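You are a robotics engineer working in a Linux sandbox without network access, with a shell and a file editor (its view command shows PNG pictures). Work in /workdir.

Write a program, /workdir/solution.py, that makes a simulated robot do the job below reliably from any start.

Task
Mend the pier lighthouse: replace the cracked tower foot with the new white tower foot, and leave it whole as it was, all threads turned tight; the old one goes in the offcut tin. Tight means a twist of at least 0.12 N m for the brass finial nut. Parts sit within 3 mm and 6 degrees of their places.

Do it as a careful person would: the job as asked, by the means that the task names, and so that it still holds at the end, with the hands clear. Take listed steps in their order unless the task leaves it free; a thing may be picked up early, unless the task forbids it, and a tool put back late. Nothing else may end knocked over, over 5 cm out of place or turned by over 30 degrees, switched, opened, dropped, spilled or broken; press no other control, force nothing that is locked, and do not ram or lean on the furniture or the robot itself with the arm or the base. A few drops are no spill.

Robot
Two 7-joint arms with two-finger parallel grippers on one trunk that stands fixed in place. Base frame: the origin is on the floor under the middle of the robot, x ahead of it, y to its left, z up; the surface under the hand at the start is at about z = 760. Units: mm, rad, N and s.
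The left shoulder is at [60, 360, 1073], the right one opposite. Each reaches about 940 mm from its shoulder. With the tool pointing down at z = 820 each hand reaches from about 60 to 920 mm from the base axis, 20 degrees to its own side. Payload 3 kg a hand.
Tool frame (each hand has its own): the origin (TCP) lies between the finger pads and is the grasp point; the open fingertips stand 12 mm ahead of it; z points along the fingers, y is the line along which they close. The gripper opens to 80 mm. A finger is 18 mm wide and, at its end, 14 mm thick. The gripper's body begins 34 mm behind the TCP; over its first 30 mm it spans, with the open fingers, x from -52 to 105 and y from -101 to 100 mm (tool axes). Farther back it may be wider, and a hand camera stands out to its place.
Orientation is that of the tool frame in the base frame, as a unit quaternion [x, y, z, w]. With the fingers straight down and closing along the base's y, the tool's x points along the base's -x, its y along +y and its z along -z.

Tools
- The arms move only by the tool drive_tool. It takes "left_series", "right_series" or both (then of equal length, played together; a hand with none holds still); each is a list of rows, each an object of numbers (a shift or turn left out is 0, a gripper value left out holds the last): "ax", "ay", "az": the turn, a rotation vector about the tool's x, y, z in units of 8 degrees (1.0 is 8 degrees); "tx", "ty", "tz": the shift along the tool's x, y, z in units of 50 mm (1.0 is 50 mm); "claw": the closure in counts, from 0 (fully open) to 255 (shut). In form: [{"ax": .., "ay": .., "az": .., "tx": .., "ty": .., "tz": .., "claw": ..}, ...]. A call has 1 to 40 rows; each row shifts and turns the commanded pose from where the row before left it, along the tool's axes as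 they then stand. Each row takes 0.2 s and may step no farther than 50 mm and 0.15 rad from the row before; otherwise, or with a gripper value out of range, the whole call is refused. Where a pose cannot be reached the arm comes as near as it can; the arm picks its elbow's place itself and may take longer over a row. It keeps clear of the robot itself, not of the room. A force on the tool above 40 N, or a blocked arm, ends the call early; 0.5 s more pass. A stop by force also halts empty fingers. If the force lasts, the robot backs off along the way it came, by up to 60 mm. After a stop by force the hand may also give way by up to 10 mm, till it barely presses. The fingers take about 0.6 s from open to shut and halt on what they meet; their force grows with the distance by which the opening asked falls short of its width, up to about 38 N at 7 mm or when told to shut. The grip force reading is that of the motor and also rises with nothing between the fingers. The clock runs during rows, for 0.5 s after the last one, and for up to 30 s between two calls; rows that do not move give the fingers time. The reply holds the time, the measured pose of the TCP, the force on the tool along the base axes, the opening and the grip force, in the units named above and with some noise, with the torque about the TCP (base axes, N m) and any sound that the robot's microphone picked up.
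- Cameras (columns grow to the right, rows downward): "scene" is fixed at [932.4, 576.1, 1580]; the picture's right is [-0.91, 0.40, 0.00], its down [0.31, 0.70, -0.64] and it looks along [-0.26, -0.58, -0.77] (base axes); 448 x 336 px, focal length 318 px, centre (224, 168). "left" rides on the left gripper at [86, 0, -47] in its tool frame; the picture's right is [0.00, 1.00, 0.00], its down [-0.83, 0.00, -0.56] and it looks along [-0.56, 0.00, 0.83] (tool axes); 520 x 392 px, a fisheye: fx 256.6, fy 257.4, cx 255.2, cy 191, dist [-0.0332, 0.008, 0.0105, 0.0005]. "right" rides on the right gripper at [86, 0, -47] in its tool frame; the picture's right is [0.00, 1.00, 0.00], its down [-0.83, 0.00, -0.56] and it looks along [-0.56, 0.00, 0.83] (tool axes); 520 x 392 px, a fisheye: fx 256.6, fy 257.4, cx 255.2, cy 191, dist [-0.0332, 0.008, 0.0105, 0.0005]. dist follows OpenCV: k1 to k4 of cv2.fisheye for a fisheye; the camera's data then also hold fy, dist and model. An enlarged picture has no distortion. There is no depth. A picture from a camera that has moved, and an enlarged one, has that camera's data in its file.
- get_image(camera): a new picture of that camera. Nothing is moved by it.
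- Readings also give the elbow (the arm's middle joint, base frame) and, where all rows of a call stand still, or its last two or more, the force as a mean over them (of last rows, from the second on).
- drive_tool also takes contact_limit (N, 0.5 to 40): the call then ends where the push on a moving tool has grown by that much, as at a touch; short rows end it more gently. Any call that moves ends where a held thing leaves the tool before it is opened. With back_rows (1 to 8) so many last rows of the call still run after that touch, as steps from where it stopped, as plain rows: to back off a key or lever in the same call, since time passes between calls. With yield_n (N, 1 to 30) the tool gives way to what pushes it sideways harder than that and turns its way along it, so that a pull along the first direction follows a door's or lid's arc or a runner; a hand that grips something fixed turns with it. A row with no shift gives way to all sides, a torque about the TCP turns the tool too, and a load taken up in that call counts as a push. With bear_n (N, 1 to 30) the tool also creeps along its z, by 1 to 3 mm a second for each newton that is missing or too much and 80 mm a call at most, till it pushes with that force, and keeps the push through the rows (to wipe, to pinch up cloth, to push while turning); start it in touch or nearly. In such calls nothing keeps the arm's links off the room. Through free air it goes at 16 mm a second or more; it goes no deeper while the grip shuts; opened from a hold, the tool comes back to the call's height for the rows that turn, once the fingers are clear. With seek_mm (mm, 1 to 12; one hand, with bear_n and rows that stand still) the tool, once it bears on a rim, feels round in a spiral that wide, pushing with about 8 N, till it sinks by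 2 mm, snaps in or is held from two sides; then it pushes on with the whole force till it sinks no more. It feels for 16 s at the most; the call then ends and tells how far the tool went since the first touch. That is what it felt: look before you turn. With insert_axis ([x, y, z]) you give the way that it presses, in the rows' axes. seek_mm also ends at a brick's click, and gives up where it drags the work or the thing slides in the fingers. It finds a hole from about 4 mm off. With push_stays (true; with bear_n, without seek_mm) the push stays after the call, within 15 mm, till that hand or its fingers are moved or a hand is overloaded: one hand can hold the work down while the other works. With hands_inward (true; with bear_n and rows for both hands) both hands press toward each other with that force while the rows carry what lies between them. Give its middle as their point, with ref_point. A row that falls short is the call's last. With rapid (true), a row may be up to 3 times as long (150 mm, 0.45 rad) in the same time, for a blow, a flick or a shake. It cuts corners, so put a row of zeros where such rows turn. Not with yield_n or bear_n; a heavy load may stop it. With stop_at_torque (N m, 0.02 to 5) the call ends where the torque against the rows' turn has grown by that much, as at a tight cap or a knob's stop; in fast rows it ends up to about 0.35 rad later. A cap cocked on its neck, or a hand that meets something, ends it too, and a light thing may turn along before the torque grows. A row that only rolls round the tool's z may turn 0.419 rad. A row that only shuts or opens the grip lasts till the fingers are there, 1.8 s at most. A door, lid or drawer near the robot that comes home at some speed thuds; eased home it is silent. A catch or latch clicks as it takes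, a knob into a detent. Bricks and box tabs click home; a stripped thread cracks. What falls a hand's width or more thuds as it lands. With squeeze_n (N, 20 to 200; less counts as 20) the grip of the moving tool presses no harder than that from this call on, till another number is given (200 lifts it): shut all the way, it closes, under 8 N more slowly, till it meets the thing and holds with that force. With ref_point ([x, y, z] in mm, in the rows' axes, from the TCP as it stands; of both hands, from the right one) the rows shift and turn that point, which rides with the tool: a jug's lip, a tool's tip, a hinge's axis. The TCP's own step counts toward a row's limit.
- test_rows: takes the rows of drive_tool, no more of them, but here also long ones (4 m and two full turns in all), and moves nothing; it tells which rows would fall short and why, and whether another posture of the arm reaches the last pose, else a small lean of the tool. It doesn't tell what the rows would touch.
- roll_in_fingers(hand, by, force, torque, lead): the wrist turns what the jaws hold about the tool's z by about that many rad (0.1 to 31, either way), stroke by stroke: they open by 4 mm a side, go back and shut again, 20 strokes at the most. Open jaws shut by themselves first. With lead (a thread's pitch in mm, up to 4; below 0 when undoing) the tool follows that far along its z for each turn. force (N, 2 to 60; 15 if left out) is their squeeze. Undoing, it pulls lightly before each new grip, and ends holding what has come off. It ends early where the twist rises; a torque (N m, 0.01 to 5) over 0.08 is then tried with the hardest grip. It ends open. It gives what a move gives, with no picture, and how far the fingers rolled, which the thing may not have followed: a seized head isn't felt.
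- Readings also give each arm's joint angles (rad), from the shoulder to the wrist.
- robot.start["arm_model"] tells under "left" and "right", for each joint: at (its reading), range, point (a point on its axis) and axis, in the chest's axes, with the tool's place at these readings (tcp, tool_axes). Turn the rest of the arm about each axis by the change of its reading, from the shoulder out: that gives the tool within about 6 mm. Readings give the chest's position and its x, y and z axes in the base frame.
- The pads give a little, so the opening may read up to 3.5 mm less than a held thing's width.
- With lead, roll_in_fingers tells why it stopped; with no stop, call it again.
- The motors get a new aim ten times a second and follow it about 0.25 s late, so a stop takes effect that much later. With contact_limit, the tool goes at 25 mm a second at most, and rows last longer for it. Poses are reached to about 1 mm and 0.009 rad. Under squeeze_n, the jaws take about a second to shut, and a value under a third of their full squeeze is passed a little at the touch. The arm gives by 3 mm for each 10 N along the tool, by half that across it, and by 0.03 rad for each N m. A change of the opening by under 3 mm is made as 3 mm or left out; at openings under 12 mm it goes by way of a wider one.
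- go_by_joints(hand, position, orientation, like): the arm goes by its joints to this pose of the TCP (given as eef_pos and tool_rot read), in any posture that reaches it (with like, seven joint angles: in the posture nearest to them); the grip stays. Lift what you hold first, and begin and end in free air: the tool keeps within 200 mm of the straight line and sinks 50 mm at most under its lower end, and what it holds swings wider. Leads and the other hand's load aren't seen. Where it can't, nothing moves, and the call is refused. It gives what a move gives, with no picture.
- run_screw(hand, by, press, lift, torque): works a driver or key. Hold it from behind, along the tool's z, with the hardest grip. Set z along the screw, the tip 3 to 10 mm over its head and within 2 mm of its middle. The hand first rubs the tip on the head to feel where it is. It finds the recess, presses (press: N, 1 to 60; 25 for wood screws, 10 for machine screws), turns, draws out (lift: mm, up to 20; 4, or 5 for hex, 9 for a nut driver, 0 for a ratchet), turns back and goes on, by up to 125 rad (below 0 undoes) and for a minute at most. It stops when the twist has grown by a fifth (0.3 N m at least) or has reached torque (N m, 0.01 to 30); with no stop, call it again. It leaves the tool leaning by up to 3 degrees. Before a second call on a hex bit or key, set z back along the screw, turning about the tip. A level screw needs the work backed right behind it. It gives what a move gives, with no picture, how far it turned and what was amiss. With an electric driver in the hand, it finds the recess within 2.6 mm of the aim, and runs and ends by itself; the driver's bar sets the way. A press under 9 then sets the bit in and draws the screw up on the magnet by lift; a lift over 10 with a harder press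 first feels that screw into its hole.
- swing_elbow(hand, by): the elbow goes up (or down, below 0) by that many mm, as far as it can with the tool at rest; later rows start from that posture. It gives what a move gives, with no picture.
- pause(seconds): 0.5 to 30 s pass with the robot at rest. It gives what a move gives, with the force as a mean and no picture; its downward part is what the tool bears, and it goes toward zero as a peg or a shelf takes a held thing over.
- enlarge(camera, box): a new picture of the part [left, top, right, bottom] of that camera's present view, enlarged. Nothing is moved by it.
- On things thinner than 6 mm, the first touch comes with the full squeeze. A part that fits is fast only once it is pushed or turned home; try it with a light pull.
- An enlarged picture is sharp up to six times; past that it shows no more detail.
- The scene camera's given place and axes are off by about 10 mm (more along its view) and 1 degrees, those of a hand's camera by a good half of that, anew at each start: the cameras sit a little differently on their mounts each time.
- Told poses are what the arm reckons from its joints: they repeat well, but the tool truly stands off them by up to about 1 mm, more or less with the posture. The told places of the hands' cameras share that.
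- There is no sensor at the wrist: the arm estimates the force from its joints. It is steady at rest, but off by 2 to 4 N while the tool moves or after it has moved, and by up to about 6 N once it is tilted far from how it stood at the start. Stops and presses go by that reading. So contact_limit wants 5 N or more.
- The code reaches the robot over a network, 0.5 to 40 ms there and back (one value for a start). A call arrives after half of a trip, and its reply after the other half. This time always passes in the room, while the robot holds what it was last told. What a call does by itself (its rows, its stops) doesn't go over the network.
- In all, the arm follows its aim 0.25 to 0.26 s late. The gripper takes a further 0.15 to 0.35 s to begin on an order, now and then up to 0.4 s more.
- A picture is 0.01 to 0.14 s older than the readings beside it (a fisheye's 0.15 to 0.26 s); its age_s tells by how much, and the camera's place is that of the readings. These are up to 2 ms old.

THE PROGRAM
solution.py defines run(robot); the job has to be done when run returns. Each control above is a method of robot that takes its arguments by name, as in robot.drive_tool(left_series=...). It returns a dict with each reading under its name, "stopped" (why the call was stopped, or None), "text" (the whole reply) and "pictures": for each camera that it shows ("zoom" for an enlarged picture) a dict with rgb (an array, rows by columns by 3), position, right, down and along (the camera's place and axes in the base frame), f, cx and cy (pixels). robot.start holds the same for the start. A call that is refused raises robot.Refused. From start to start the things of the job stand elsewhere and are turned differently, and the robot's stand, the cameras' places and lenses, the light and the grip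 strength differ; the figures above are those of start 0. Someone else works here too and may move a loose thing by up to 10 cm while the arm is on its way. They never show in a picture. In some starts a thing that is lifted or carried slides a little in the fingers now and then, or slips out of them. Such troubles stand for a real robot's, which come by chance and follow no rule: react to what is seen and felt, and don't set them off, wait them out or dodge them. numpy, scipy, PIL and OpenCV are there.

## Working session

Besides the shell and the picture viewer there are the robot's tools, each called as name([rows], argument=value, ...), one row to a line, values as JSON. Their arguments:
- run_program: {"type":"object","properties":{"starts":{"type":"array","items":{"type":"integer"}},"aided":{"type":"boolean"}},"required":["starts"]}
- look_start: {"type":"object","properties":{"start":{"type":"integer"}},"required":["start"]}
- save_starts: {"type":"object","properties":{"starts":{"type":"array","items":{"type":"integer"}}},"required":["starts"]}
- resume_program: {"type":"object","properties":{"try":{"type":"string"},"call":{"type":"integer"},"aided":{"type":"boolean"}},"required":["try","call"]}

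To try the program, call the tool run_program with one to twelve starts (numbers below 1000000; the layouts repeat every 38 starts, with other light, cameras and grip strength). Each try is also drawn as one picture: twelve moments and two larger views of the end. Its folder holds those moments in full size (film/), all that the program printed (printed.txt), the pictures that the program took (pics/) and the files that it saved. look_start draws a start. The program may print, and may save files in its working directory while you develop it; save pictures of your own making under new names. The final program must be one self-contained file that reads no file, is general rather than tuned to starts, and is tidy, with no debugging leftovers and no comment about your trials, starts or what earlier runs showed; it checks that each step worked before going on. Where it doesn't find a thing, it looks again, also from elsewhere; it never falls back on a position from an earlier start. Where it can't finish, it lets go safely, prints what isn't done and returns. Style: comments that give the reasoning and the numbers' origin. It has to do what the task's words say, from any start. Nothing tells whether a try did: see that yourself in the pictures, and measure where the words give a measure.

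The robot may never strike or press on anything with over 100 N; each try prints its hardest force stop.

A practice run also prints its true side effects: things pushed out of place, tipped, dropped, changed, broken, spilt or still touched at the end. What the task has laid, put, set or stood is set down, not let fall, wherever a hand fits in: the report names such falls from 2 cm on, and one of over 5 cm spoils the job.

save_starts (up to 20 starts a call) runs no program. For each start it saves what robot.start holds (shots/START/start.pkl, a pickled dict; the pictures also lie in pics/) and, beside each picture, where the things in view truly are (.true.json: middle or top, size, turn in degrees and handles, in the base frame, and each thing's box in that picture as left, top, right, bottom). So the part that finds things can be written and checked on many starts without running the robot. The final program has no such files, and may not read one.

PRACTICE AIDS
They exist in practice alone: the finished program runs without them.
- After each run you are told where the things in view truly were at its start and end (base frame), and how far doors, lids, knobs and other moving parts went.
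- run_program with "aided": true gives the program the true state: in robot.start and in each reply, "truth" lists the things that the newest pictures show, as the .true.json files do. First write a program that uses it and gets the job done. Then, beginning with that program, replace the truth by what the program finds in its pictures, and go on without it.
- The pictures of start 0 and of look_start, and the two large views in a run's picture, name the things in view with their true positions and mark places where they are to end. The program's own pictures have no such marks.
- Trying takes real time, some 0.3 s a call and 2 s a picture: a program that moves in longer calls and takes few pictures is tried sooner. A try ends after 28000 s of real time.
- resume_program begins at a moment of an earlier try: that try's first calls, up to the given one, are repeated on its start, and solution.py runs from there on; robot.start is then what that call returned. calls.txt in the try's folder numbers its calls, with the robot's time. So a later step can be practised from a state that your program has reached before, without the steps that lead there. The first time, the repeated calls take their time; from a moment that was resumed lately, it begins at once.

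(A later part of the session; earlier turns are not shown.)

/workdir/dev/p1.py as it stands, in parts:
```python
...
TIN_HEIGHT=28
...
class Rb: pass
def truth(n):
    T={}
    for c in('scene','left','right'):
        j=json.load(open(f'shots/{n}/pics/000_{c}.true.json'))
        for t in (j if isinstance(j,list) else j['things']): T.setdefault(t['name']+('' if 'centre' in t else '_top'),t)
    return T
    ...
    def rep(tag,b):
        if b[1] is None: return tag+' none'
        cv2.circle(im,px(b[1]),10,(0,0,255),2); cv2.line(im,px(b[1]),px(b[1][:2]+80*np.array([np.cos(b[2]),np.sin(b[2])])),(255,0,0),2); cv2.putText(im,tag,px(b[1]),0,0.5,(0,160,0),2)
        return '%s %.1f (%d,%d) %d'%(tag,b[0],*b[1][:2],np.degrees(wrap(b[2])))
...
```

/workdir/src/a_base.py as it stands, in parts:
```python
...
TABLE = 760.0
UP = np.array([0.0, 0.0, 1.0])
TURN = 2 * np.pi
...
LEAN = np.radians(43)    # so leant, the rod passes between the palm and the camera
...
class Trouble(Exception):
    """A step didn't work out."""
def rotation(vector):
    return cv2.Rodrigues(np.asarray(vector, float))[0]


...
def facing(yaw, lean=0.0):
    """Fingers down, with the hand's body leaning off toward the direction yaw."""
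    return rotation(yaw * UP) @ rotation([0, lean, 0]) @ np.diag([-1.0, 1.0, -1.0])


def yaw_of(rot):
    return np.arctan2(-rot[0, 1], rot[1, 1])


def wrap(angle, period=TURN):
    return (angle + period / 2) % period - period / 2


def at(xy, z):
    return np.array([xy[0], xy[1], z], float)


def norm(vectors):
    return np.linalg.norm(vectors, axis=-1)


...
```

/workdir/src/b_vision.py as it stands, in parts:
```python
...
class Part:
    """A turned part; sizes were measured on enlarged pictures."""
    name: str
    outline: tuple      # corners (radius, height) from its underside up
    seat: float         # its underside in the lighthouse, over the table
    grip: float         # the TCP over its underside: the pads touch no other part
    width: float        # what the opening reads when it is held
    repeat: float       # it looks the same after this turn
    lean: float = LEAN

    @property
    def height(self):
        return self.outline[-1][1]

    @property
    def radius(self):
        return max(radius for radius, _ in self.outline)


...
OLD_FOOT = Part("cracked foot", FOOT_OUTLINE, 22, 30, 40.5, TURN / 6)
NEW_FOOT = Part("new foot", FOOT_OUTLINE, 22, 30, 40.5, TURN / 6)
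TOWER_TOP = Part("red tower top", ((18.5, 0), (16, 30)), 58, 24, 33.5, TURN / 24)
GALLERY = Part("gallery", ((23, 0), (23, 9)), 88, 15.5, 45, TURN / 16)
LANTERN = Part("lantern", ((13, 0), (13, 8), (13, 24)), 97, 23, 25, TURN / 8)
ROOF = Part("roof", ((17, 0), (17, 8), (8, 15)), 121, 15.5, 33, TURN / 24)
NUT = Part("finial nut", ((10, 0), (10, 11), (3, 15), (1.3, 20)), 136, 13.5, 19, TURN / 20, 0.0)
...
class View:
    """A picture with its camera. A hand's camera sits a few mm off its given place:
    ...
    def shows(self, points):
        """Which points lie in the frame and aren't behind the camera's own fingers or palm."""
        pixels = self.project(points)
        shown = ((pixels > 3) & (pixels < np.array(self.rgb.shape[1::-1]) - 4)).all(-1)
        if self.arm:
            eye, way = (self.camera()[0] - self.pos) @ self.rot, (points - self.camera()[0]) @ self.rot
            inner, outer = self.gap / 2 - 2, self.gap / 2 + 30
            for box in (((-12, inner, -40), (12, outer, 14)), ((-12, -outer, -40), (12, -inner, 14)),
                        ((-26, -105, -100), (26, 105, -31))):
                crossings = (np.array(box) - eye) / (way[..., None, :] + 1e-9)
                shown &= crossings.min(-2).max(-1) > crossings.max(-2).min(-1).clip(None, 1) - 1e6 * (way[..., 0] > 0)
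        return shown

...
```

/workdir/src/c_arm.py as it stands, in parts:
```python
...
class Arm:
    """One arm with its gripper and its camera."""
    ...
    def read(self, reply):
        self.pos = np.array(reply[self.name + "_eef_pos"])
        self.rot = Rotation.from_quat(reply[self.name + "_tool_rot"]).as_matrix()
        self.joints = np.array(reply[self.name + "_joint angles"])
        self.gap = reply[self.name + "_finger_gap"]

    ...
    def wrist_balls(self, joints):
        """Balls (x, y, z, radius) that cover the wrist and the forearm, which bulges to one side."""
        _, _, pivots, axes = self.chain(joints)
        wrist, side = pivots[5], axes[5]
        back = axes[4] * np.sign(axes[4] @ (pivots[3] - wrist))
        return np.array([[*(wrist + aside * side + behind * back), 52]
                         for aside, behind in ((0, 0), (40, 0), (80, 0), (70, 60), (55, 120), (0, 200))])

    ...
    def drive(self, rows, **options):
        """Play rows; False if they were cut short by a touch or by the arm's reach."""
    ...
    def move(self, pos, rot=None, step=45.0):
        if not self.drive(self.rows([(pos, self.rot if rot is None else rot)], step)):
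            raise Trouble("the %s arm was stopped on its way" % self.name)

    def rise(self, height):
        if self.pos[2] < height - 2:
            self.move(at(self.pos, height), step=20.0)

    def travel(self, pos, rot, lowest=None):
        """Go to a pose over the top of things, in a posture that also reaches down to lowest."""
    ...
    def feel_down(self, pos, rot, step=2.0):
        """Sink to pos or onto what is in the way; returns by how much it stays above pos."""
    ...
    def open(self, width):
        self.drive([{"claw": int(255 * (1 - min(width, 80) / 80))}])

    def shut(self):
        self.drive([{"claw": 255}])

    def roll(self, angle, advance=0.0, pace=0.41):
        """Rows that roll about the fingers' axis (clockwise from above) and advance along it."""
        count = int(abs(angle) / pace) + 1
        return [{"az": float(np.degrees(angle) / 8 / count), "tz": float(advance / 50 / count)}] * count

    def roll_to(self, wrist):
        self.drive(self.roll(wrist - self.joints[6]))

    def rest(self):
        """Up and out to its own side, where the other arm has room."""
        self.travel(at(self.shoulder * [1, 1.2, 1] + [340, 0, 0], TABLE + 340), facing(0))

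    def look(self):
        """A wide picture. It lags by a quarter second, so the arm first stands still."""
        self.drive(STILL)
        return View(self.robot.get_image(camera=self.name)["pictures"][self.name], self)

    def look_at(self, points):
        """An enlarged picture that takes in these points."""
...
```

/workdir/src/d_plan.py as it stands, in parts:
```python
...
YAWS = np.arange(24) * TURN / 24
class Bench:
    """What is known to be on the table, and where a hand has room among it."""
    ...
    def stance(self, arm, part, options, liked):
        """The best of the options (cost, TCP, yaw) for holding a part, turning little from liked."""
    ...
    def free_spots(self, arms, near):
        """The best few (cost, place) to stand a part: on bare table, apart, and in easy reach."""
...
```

View /workdir/v/a.png

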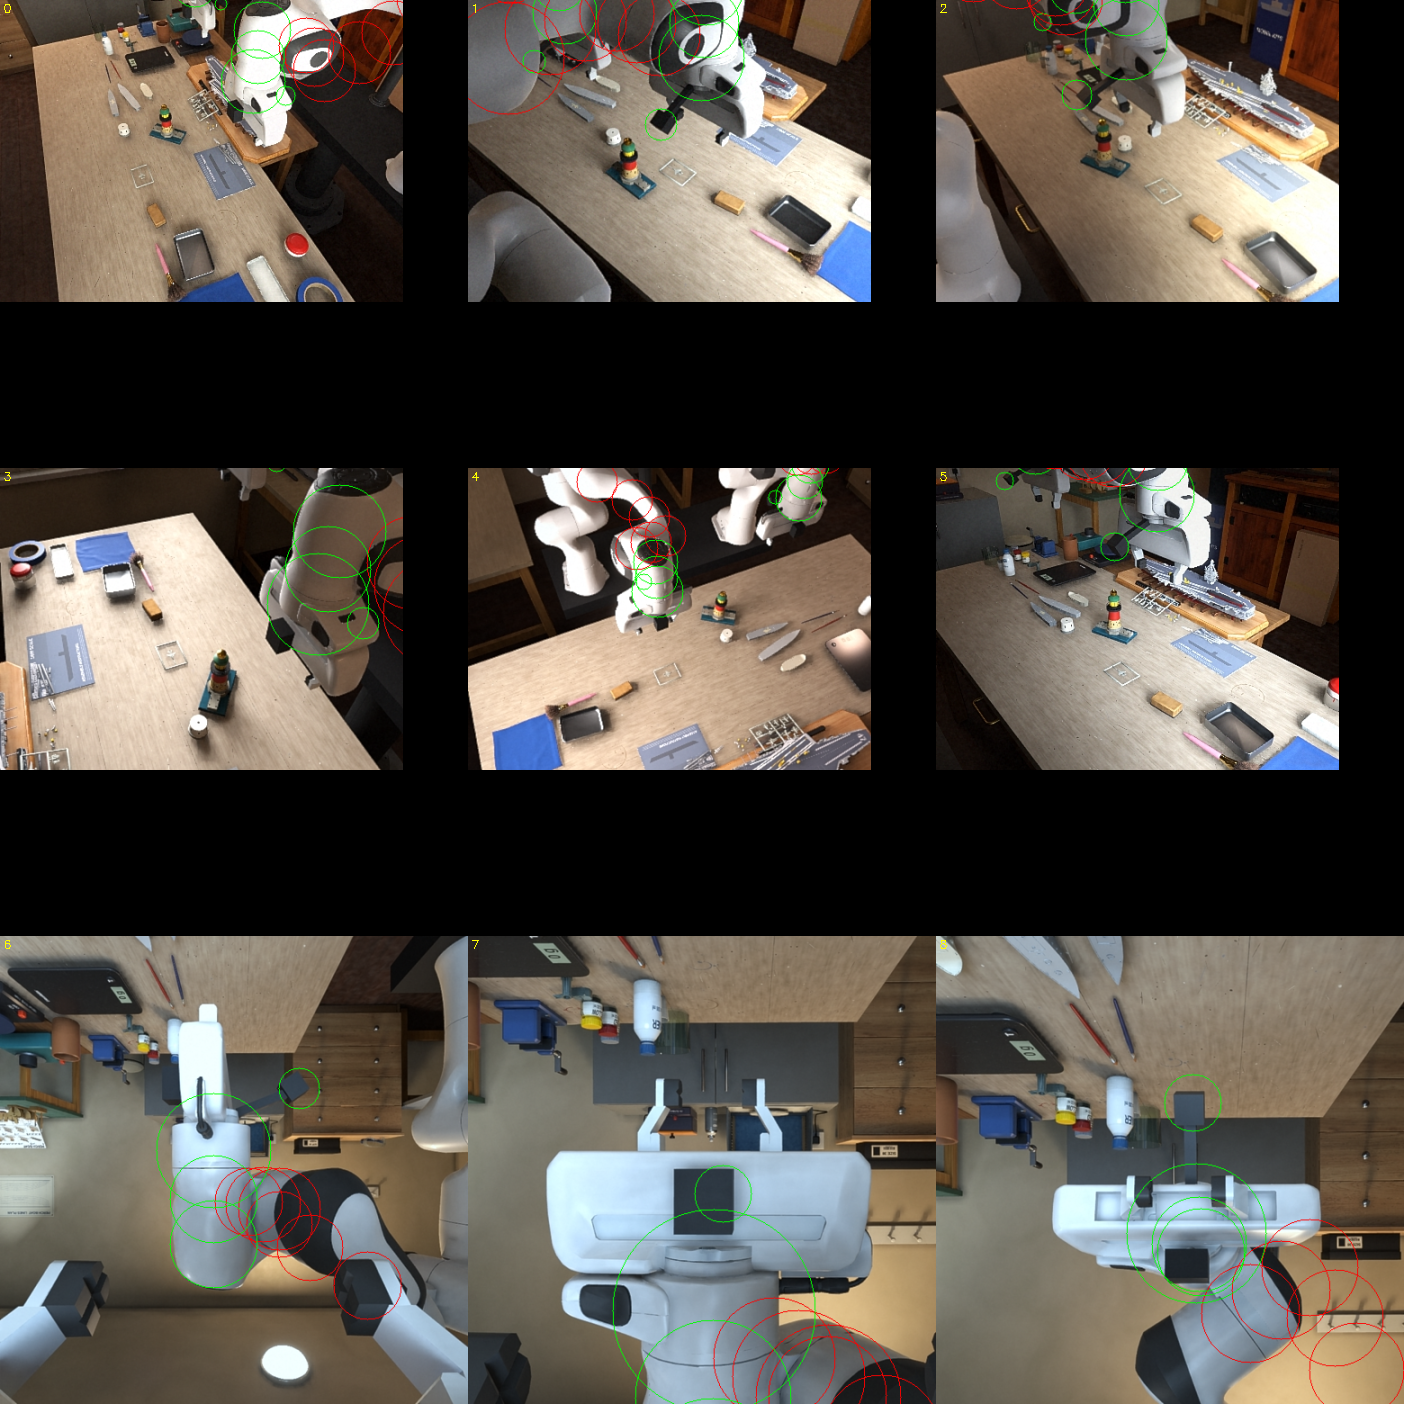

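```bash
cd /workdir && python3 - <<'E'
s=open('src/c_arm.py').read()
s=s.replace("wrist, side = pivots[5], axes[5]","wrist, side = pivots[5], -axes[5]")
s=s.replace('''    def roll_to(self, wrist):
        self.drive(self.roll(wrist - self.joints[6]))
''','''    @property
    def rolled(self):
        """How far the last joint stands clockwise from the middle of its range."""
        return (self.joints[6] - (self.low[6] + self.high[6]) / 2) * np.sign(self.axes[6] @ self.home_rot[:, 2])
''')
open('src/c_arm.py','w').write(s)
s=open('src/b_vision.py').read()
s=s.replace('''                shown &= crossings.min(-2).max(-1) > crossings.max(-2).min(-1).clip(None, 1) - 1e6 * (way[..., 0] > 0)
''','''                shown &= crossings.min(-2).max(-1).clip(0) > crossings.max(-2).min(-1).clip(None, 1)
''')
s+='''TIN_HEIGHT = 28


def tin_rim(tin):
    """Points all round the tin's rim: 130 by 90 with corners of radius 12."""
    points = []
    for quarter, (length, width) in enumerate([(65, 45), (45, 65)] * 2):
        side = [(length, y, 0) for y in np.arange(12 - width, width - 12, 2.5)]
        side += [(length - 12 + 12 * np.cos(a), width - 12 + 12 * np.sin(a), 0) for a in np.arange(8) * TURN / 32]
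        points.append(side @ rotation((tin[2] + quarter * TURN / 4) * UP).T)
    return np.vstack(points) + at(tin, TABLE + TIN_HEIGHT)


'''
open('src/b_vision.py','w').write(s)
E
python3 dev/p1.py 0 17 37 | head -3
cat > dev/aided_job.py <<'E'
import pickle, time, traceback
np.set_printoptions(precision=2, suppress=True, linewidth=200)
STROKE = 5.1
PITCH = 0.8
TIP = TABLE + 145
NAMES = {OLD_FOOT: 'cracked tower foot', NEW_FOOT: 'white tower foot', TOWER_TOP: 'red tower top', GALLERY: 'black gallery', LANTERN: 'yellow lantern', ROOF: 'green roof', NUT: 'brass finial nut'}
class Spy:
    def __init__(s, robot):
        s.r = robot; s.start = robot.start; s.Refused = robot.Refused; s.log = []; s.truth = {}; s.tag = 'start'; s.last = robot.start; s.note('start', {}, robot.start)
    def note(s, name, k, rep):
        if 'left_eef_pos' in rep: s.last = rep
        for t in rep.get('truth') or []: s.truth[t['name'] + ('' if 'centre' in t else '_top')] = t
        s.log.append((s.tag, {a: b for a, b in rep.items() if a != 'truth'}, {a: b for a, b in s.last.items() if a not in ('pictures', 'text', 'truth', 'arm_model')}, dict(s.truth), name, {a: (len(b) if 'series' in a else b) for a, b in k.items()}))
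        odd = {a: b for a, b in rep.items() if not a.startswith(('left_', 'right_', 'chest', 'every row', 'stopped', 'taken')) and a not in ('text', 'truth', 'pictures', 'arm_model', 'time') and 'allow' not in a and 'of its own' not in a}
        if odd or name == 'go_by_joints' or (rep.get('stopped') and 'contact_limit' not in k): print('  !', len(s.log) - 1, name, odd, rep.get('stopped'))
        return rep
    def __getattr__(s, name):
        return lambda **k: s.note(name, k, getattr(s.r, name)(**k))
def box(xy, z0, z1, r): return [at(xy, z) + [a, b, 0] for z in (z0, z1) for a, b in ((r, 0), (-r, 0), (0, r), (0, -r), (.7*r, .7*r), (-.7*r, .7*r), (.7*r, -.7*r), (-.7*r, -.7*r))]
class Job:
    def __init__(s, r):
        s.r = r; s.arm = Arm(r, 'right'); s.other = Arm(r, 'left'); s.b = Bench(); s.yaws = {}
    def say(s, *a):
        p = s.r.truth['model pier']; print('%3d %5.1f' % (len(s.r.log) - 1, s.r.last['time']), *a, '| pier', p['centre'][:2], p['yaw'])
    def xy(s, part): return np.array(s.r.truth[NAMES[part]]['centre'][:2])
    def tower(s, tag, z0=0, z1=160, r=40):
        s.r.tag = tag; s.arm.look_at(box(s.b.axis, TABLE + z0, TABLE + z1, r)); p = s.r.truth['model pier']
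        if norm(p['centre'][:2] - s.b.axis) > 3: s.say('PIER MOVED')
        s.b.axis, s.b.heading = np.array(p['centre'][:2]), np.radians(p['yaw'])
    def vantage(s, arm, xy, tag):
        d = xy - [90, 0] - arm.shoulder[:2]; p = arm.shoulder[:2] + d * np.clip(norm(d), 380, 700) / norm(d)
        arm.travel(at(p, TABLE + 270), facing(0)); s.r.tag = tag; s.b.note(arm.look())
    def park(s, arm, part, arms=None, near=None):
        b = s.b
        c, pos, yaw = b.stance(arm, part, [(c, at(p, TABLE + part.grip), y) for c, p in b.free_spots(arms or [arm], b.axis if near is None else near) for y in YAWS], yaw_of(arm.rot))
        s.set_down(arm, part, pos, yaw); b.places[part] = pos[:2]; s.yaws[part] = yaw; s.say('parked', part.name, pos, np.degrees(yaw), c, s.xy(part))
    def set_down(s, arm, part, pos, yaw):
        rot = facing(yaw, part.lean); arm.travel(pos + 10 * UP, rot, pos[2])
        left = arm.feel_down(pos - 5 * UP, rot); print('   left', left - 5); arm.open(part.width + 10); arm.rise(pos[2] + 45)
    def pick(s, arm, part):
        b = s.b
        for _ in range(3):
            b.places[part] = s.xy(part)
            c, pos, yaw = b.stance(arm, part, [(0, at(b.places[part], TABLE + part.grip), y) for y in YAWS], s.yaws.get(part, yaw_of(arm.rot)))
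            rot = facing(yaw, part.lean); arm.open(70); arm.travel(pos + 45 * UP, rot, pos[2])
            s.r.tag = 'table ' + part.name; arm.look_at(box(pos, TABLE, TABLE + part.height, 42))
            if norm(s.xy(part) - pos[:2]) > 3: s.say('MOVED', part.name, s.xy(part)); s.r.tag = 'moved'; arm.look(); continue
            arm.open(part.width + 14); arm.move(pos + 25 * UP, rot); left = arm.feel_down(pos, rot, 5)
            arm.shut(); s.say('pick', part.name, pos, np.degrees(yaw), c, left, arm.gap, s.xy(part))
            if abs(arm.gap - part.width) < 2.5: break
            arm.open(60); arm.rise(pos[2] + 45)
        del b.places[part]
    def stroke(s, angle, z, tag):
        arm = s.arm
        arm.drive([{'claw': 135}] + arm.roll(-np.sign(angle) * STROKE / 2 - arm.rolled))
        s.tower(tag, 0, 160, 22)
        arm.move(at(s.b.axis, z), facing(yaw_of(arm.rot))); e = arm.pos - at(s.b.axis, z)
        arm.shut()
        arm.drive([{'tz': 2.2 / 50}] + arm.roll(angle, PITCH * angle / TURN) + [{'tz': -2.2 / 50}])
        n = s.r.truth[NAMES[NUT]]; s.say(tag, e, arm.pos, arm.gap, n['foot_top_z'], 'rel', wrap(n['yaw'] - s.r.truth['model pier']['yaw'], 360))
    def rel(s): return s.r.truth[NAMES[NUT]]['yaw'] - s.r.truth['model pier']['yaw']
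    def snug(s, tag):
        arm = s.arm; slips = 0
        for k in range(5):
            arm.drive([{'claw': 135}] + arm.roll(-STROKE / 2 - arm.rolled)); s.tower(tag + ' open', 0, 160, 22)
            arm.move(at(s.b.axis, 909.8), facing(yaw_of(arm.rot))); arm.shut(); arm.drive([{'tz': 1.5 / 50}])
            s.r.tag = tag; arm.look_at(box(arm.pos, 890, 912, 18)); out = []
            for i in range(10):
                r0 = s.rel(); arm.drive(arm.roll(0.471, 0.06, 0.25)); arm.look_at(box(arm.pos, 890, 912, 18))
                d = wrap(s.rel() - r0, 360); slips += d > -10; out.append((d, float(arm.pos[2])))
                if slips >= 2: break
            s.say(tag, out, 'rel', wrap(s.rel(), 360), 'grip', s.r.last['right_grasp_force'])
            arm.drive([{'tz': -1.5 / 50}])
            if slips >= 2: break
    def thread(s, part, yaw):
        arm, b = s.arm, s.b; rot = facing(yaw, part.lean); u = np.array([np.cos(yaw), np.sin(yaw)])
        z = TIP + part.grip
        arm.travel(at(b.axis + (33 if part.lean else 0) * u, z + 10), rot, TABLE + part.seat + part.grip)
        s.r.tag = 'held ' + part.name
        arm.look_at(box(b.axis, TIP, TIP, 12) + box(arm.pos, arm.pos[2] - part.grip, arm.pos[2] - part.grip + part.height, part.radius + 5))
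        t = s.r.truth[NAMES[part]]; off = np.array(t['centre'][:2]) - arm.pos[:2]
        s.say('held', part.name, off, t['foot_top_z'][0] + part.grip - arm.pos[2], t['tilt'], arm.gap)
        if arm.gap < 5: raise Trouble('dropped')
        off *= norm(off) > 1.3
        b.axis = np.array(s.r.truth['model pier']['centre'][:2])
        for d in ((0, 0), (1, 0), (-1, 0), (0, 1), (0, -1)):
            xy = b.axis - off + d
            arm.move(at(xy, z + 10), rot); arm.move(at(xy, z + 4), rot)
            left = arm.feel_down(at(xy, z - 8), rot); print('   enter', left, arm.pos)
            if left < 5.5: break
        if part is NUT: return
        left = arm.feel_down(at(xy, TABLE + part.seat + part.grip - 4), rot, 5); s.say('seated', left - 4)
        arm.open(part.width + 16); arm.rise(935); s.tower('on ' + part.name, 0, 150, 30)
    def run(s):
        arm, b, T = s.arm, s.b, s.r.truth
        for c, p in s.r.start['pictures'].items(): b.note(View(p, {'left': s.other, 'right': arm}.get(c)))
        b.axis = np.array(T['model pier']['centre'][:2]); b.places[NEW_FOOT] = s.xy(NEW_FOOT)
        s.other.rest(); s.r.tag = 'rest'; b.note(s.other.look())
        b.tin = np.r_[T['offcut tin_top']['top'][:2], np.radians(-96)]
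        tin_arm = s.other if b.tin[1] > 0 else arm
        s.vantage(tin_arm, b.tin[:2], 'wide tin'); s.r.tag = 'tin'; tin_arm.look_at(box(b.tin, TABLE, TABLE + 28, 105))
        if tin_arm is s.other: s.other.rest()
        s.vantage(arm, b.axis, 'wide tower'); s.tower('far', 0, 160, 80)
        s.r.tag = 'far foot'; arm.look_at(box(s.xy(NEW_FOOT), TABLE, TABLE + 36, 45))
        arm.travel(at(b.axis, TABLE + 185), facing(0))
        for w in (-2.35, -0.78, 0.78, 2.35):
            arm.drive(arm.roll(w - arm.rolled)); s.tower('calib', 0, 160, 40)
        arm.drive([{'claw': 135}]); arm.feel_down(at(b.axis, 910), arm.rot, 5)
        s.snug('snug0')
        for i in range(9): s.stroke(-STROKE, 909.5 + min(i * 0.65, 5), 'undo%d' % i)
        arm.rise(arm.pos[2] + 7); s.tower('lifted', 0, 167, 22)
        s.park(arm, NUT)
        c, pos, yaw = b.stance(arm, OLD_FOOT, [(0, at(b.axis, 812), y) for y in YAWS], 0); rot = facing(yaw, LEAN); s.say('rod yaw', np.degrees(yaw), c)
        for part in (ROOF, LANTERN, GALLERY, TOWER_TOP, OLD_FOOT):
            arm.open(70); arm.travel(at(b.axis, 935), rot, 812); s.tower('top ' + part.name, 0, 150, 30)
            arm.open(part.width + 16); left = arm.feel_down(at(b.axis, TABLE + part.seat + part.grip), rot, 5); arm.shut(); gap = arm.gap
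            arm.move(at(b.axis, TIP + part.grip + 8), rot, 15); s.say('off', part.name, left, gap, arm.gap)
            if part is not OLD_FOOT: s.park(arm, part)
        if tin_arm is not arm:
            s.park(arm, OLD_FOOT, [arm, s.other], np.array([700, 0])); arm.rest()
            s.other.travel(at(s.xy(OLD_FOOT), TABLE + 185), facing(0)); s.r.tag = 'calib left'
            for w in (-2.35, -0.78, 0.78, 2.35):
                s.other.drive(s.other.roll(w - s.other.rolled)); s.other.look_at(box(s.xy(OLD_FOOT), TABLE, TABLE + 36, 42))
            s.pick(s.other, OLD_FOOT)
        for _ in range(3):
            b.tin[:2] = T['offcut tin_top']['top'][:2]
            c, pos, ty = b.stance(tin_arm, OLD_FOOT, [(0, at(b.tin, 791), y) for y in YAWS], yaw)
            tin_arm.travel(pos + [90 * np.cos(ty), 90 * np.sin(ty), 130], facing(ty, LEAN)); s.r.tag = 'tin held'; tin_arm.look_at(box(b.tin, TABLE, TABLE + 28, 95))
            if norm(b.tin[:2] - T['offcut tin_top']['top'][:2]) < 3: break
            s.say('TIN MOVED')
        s.set_down(tin_arm, OLD_FOOT, pos, ty); s.r.tag = 'in tin'; tin_arm.look_at(box(b.tin, TABLE, TABLE + 28, 80)); s.say('tin', c, np.degrees(ty), s.xy(OLD_FOOT))
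        if tin_arm is not arm: tin_arm.rest()
        s.vantage(arm, b.places[LANTERN], 'wide parked')
        for part in (NEW_FOOT, TOWER_TOP, GALLERY, LANTERN, ROOF, NUT):
            s.pick(arm, part); s.thread(part, yaw if part.lean else yaw_of(arm.rot))
        arm.drive([{'tz': -1 / 50}])
        for i in range(7): s.stroke(STROKE, 914.5 - i * 0.65, 'do%d' % i)
        s.snug('snug1')
        arm.open(70); arm.rise(TABLE + 185); s.tower('end', 0, 160, 40); arm.rise(1050)
def run(robot):
    r = Spy(robot)
    try: Job(r).run()
    except Exception: print(traceback.format_exc()[-900:])
    finally: pickle.dump(r.log, open('log.pkl', 'wb')); print('\n' * 2000)
E
cat src/a_base.py src/b_vision.py src/c_arm.py src/d_plan.py dev/aided_job.py > solution.py; python3 -c "import solution"; df -h /workdir | tail -1
```

```text
0 rod 0.4 (761,-169) -59 | fin 0.6 (740,-300) -59 | roo 0.8 (680,-360) -59 | lan 1.1 (640,-420) -59 | gal 3.0 (800,-40) 135 | red 2.3 (680,-280) -59 | tinl 1.1 (850,310) -180 | tinr none | new 1.0 (915,-247) -165 0.9 2.1
17 rod 0.4 (787,-186) -75 | fin 0.7 (720,-340) -75 | roo 1.0 (660,-380) -59 | lan 1.3 (620,-440) -59 | gal 1.9 (780,-40) 150 | red 2.6 (680,-120) -150 | tinl 0.9 (850,310) -180 | tinr none | new 4.0 (925,-277) -180 0.8 2.3
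37 rod 0.6 (801,-138) -75 | fin 0.6 (720,-240) -75 | roo 0.9 (760,-300) -75 | lan 1.0 (660,-100) -120 | gal 1.2 (640,-400) -75 | red 1.2 (680,-300) -75 | tinl 1.0 (850,310) -180 | tinr none | new 4.7 (947,-214) -165 0.8 2.1
/dev/vda        252G  1.8G   80G   3% /
```

run_program(starts=[0,6,22], aided=true)

```text
start 0: the program ran to its end; ended at 235 s after 187 calls; force stops 0; side effects: lh shaft is still touched; picture: runs/014_start0/film.png
truly, at the start (base frame, mm): model pier middle [761.0, -169.0, 832.0], turned 135.0 degrees; white tower foot middle [915.0, -247.0, 778.0], turned 110.0 degrees; red tower top middle [761.0, -169.0, 833.0], turned 135.0 degrees; black gallery middle [761.0, -169.0, 856.0], turned 135.0 degrees; yellow lantern middle [761.0, -169.0, 869.0], turned 135.0 degrees; green roof middle [761.0, -169.0, 888.0], turned 135.0 degrees; brass finial nut middle [761.0, -169.0, 906.0], turned 135.0 degrees; cracked tower foot middle [761.0, -169.0, 800.0], turned 135.0 degrees; offcut tin top [850.0, 310.0, 761.0], turned 90.0 degrees; tiny mid-size delta jet middle [555.0, -309.0, 786.0], turned 90.0 degrees; tiny swept-wing attack jet middle [555.0, -278.0, 786.0], turned 89.0 degrees; tiny wide-winged bomber middle [552.0, -220.0, 788.0], turned 90.0 degrees; aircraft sprue middle [576.0, -256.0, 778.0], turned 90.0 degrees; model aircraft carrier middle [464.0, -204.0, 856.0], turned 90.0 degrees; tiny wide delta jet middle [600.0, -310.0, 768.0], turned 90.0 degrees; ship nameplate middle [534.0, -207.0, 786.0], turned 90.0 degrees
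truly, at the end (base frame, mm): model pier middle [762.0, -171.0, 832.0], turned 124.0 degrees; white tower foot middle [915.0, -247.0, 778.0], turned 110.0 degrees; red tower top middle [762.0, -171.0, 1011.0], turned 124.0 degrees; black gallery middle [640.0, -480.0, 768.0], turned 64.0 degrees; yellow lantern middle [779.0, -41.0, 772.0], turned 168.0 degrees; green roof middle [680.0, -400.0, 767.0], turned 124.0 degrees; brass finial nut middle [740.0, -301.0, 770.0], turned 151.0 degrees; cracked tower foot middle [762.0, -171.0, 800.0], turned 124.0 degrees; offcut tin top [850.0, 310.0, 761.0], turned 90.0 degrees; tiny folded-wing radar plane middle [595.0, -203.0, 772.0], turned 90.0 degrees; tiny tow tractor middle [603.0, -135.0, 763.0], turned 90.0 degrees; tiny narrow delta jet middle [603.0, -236.0, 769.0], turned 90.0 degrees; sprue stub middle [599.0, -124.0, 762.0], turned 90.0 degrees; tiny short-winged fighter middle [602.0, -274.0, 768.0], turned 90.0 degrees; sprue stub middle [586.0, -127.0, 762.0], turned 90.0 degrees; tiny wide-winged bomber middle [552.0, -220.0, 788.0], turned 90.0 degrees
truly, parts that move: dial turns from 0 (shut) to 355 (open) degrees: 0 at the start, 0 to 0 on the way, 0 at the end; booklet cover turns from 0 (shut) to 180 (open) degrees: -0 at the start, -0 to -0 on the way, -0 at the end; kitchen scale tare button slides from 0 (shut) to 2 (open) mm: -0 at the start, -0 to -0 on the way, -0 at the end
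part] = pos[:2]; s.yaws[part] = yaw; s.say('parked', part.name, pos, np.degrees(yaw), c, s.xy(part))
    ~~~~~~~~~~^^^^^^^^^^^^^^^^^^^^^
  File "solution.py", line 491, in set_down
    rot = facing(yaw, part.lean); arm.travel(pos + 10 * UP, rot, pos[2])
                                  ~~~~~~~~~~^^^^^^^^^^^^^^^^^^^^^^^^^^^^
  File "solution.py", line 324, in travel
    raise Trouble("the %s arm finds no way there" % self.name) from refusal
<run_path>.Trouble: the right arm finds no way there

start 6: the program ran to its end; ended at 545 s after 438 calls; force stops 0; side effects: none; picture: runs/014_start6/film.png
truly, at the start (base frame, mm): model pier middle [698.0, -73.0, 832.0], turned -101.0 degrees; white tower foot middle [653.0, 57.0, 778.0], turned -85.0 degrees; red tower top middle [698.0, -73.0, 833.0], turned -101.0 degrees; black gallery middle [698.0, -73.0, 856.0], turned -101.0 degrees; yellow lantern middle [698.0, -73.0, 869.0], turned -101.0 degrees; green roof middle [698.0, -73.0, 888.0], turned -101.0 degrees; brass finial nut middle [698.0, -73.0, 906.0], turned -101.0 degrees; cracked tower foot middle [698.0, -73.0, 800.0], turned -101.0 degrees; offcut tin top [700.0, -560.0, 761.0], turned -90.0 degrees; frigate hull middle [630.0, 190.0, 769.0], turned -93.0 degrees; cork sanding block middle [640.0, -400.0, 772.0], turned -82.0 degrees; destroyer hull middle [700.0, 200.0, 769.0], turned -78.0 degrees; dusting brush middle [615.0, -570.0, 776.0], turned -87.0 degrees; offcut tin middle [700.0, -560.0, 774.0], turned -96.0 degrees; tiny jet middle [640.0, -228.0, 764.0], turned -90.0 degrees; spare runner middle [640.0, -230.0, 762.0], turned -90.0 degrees
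truly, at the end (base frame, mm): model pier middle [708.0, -81.0, 832.0], turned -148.0 degrees; white tower foot middle [708.0, -81.0, 800.0], turned 120.0 degrees; red tower top middle [708.0, -80.0, 833.0], turned -134.0 degrees; black gallery middle [708.0, -80.0, 856.0], turned -152.0 degrees; yellow lantern middle [708.0, -80.0, 869.0], turned -163.0 degrees; green roof middle [708.0, -80.0, 888.0], turned -149.0 degrees; brass finial nut middle [708.0, -81.0, 906.0], turned -138.0 degrees; cracked tower foot middle [701.0, -561.0, 782.0], turned -12.0 degrees; offcut tin top [700.0, -560.0, 761.0], turned -90.0 degrees; tiny jet middle [640.0, -228.0, 764.0], turned -90.0 degrees; spare runner middle [640.0, -230.0, 762.0], turned -90.0 degrees; tiny folded-wing radar plane middle [955.0, -47.0, 772.0], turned -90.0 degrees; tiny tow tractor middle [947.0, -115.0, 763.0], turned -90.0 degrees; tiny narrow delta jet middle [947.0, -14.0, 769.0], turned -90.0 degrees; tiny tow tractor middle [957.0, -95.0, 764.0], turned -90.0 degrees; sprue stub middle [951.0, -126.0, 762.0], turned -90.0 degrees
truly, parts that move: middle table drawer slides from 0 (shut) to 310 (open) mm: 0 at the start, 0 to 0 on the way, 0 at the end; booklet cover turns from 0 (shut) to 180 (open) degrees: -0 at the start, -0 to -0 on the way, -0 at the end; dial turns from 0 (shut) to 355 (open) degrees: 0 at the start, 0 to 0 on the way, 0 at the end
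  0.2 -0.1] [707.9 -79.3 910.8] 19.1 [897.0, 917.0] rel 20.0 | pier [708.0, -79.0] -98.0
394 504.1 do5 [-0.3  -0.1  -0.25] [707.5 -79.4 910.2] 18.7 [897.0, 917.0] rel 88.0 | pier [708.0, -79.0] -98.0
400 515.5 do6 [-0.5  0.1 -0.4] [708.1 -79.  909.5] 19.1 [896.0, 916.0] rel 155.0 | pier [708.0, -79.0] -98.0
432 537.6 snug1 [(-28.0, 909.5), (-27.0, 909.4), (-27.0, 909.3), (-27.0, 909.2), (-27.0, 909.3), (-10.0, 908.8), (1.0, 908.6), (-1.0, 908.4)] rel 10.0 grip 33.4 | pier [708.0, -79.0] -148.0

start 22: the program ran to its end; ended at 264 s after 205 calls; force stops 0; side effects: lh cracked is still touched; picture: runs/014_start22/film.png
truly, at the start (base frame, mm): model pier middle [541.0, -105.0, 832.0], turned -57.0 degrees; white tower foot middle [574.0, -31.0, 778.0], turned -97.0 degrees; red tower top middle [541.0, -105.0, 833.0], turned -57.0 degrees; black gallery middle [541.0, -105.0, 856.0], turned -57.0 degrees; yellow lantern middle [541.0, -105.0, 869.0], turned -57.0 degrees; green roof middle [541.0, -105.0, 888.0], turned -57.0 degrees; brass finial nut middle [541.0, -105.0, 906.0], turned -57.0 degrees; cracked tower foot middle [541.0, -105.0, 800.0], turned -57.0 degrees; offcut tin top [650.0, -610.0, 761.0], turned -90.0 degrees; cork sanding block middle [590.0, -450.0, 772.0], turned -82.0 degrees; frigate hull middle [580.0, 140.0, 769.0], turned -93.0 degrees; destroyer hull middle [650.0, 150.0, 769.0], turned -78.0 degrees; tiny jet middle [590.0, -278.0, 764.0], turned -90.0 degrees; spare runner middle [590.0, -280.0, 762.0], turned -90.0 degrees; tug hull middle [735.0, 150.0, 770.0], turned -85.0 degrees; dusting brush middle [565.0, -620.0, 776.0], turned -87.0 degrees
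truly, at the end (base frame, mm): model pier middle [543.0, -103.0, 832.0], turned -52.0 degrees; white tower foot middle [574.0, -31.0, 778.0], turned -97.0 degrees; red tower top middle [460.0, -280.0, 775.0], turned -53.0 degrees; black gallery middle [399.0, -21.0, 768.0], turned -23.0 degrees; yellow lantern middle [419.0, -220.0, 772.0], turned -53.0 degrees; green roof middle [660.0, -160.0, 767.0], turned -68.0 degrees; brass finial nut middle [401.0, -100.0, 770.0], turned -19.0 degrees; cracked tower foot middle [543.0, -103.0, 1008.0], turned -53.0 degrees; offcut tin top [650.0, -610.0, 761.0], turned -90.0 degrees; tiny jet middle [590.0, -278.0, 764.0], turned -90.0 degrees; spare runner middle [590.0, -280.0, 762.0], turned -90.0 degrees; frigate hull middle [580.0, 140.0, 769.0], turned -93.0 degrees; destroyer hull middle [650.0, 150.0, 769.0], turned -78.0 degrees; middle table drawer middle [467.0, -80.0, 654.0], slid to 0.0 (shut 0.0, open 310.0); blue detail brush middle [605.0, 369.0, 763.0], turned -93.0 degrees; tug hull middle [735.0, 150.0, 770.0], turned -85.0 degrees
truly, parts that move: middle table drawer slides from 0 (shut) to 310 (open) mm: 0 at the start, 0 to 0 on the way, 0 at the end; booklet cover turns from 0 (shut) to 180 (open) degrees: -0 at the start, -0 to -0 on the way, -0 at the end
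n
    try: Job(r).run()
         ~~~~~~~~~~^^
  File "solution.py", line 581, in run
    tin_arm.travel(pos + [90 * np.cos(ty), 90 * np.sin(ty), 130], facing(ty, LEAN)); s.r.tag = 'tin held'; tin_arm.look_at(box(b.tin, TABLE, TABLE + 28, 95))
    ~~~~~~~~~~~~~~^^^^^^^^^^^^^^^^^^^^^^^^^^^^^^^^^^^^^^^^^^^^^^^^^^^^^^^^^^^^^^^^^
  File "solution.py", line 324, in travel
    raise Trouble("the %s arm finds no way there" % self.name) from refusal
<run_path>.Trouble: the right arm finds no way there
```

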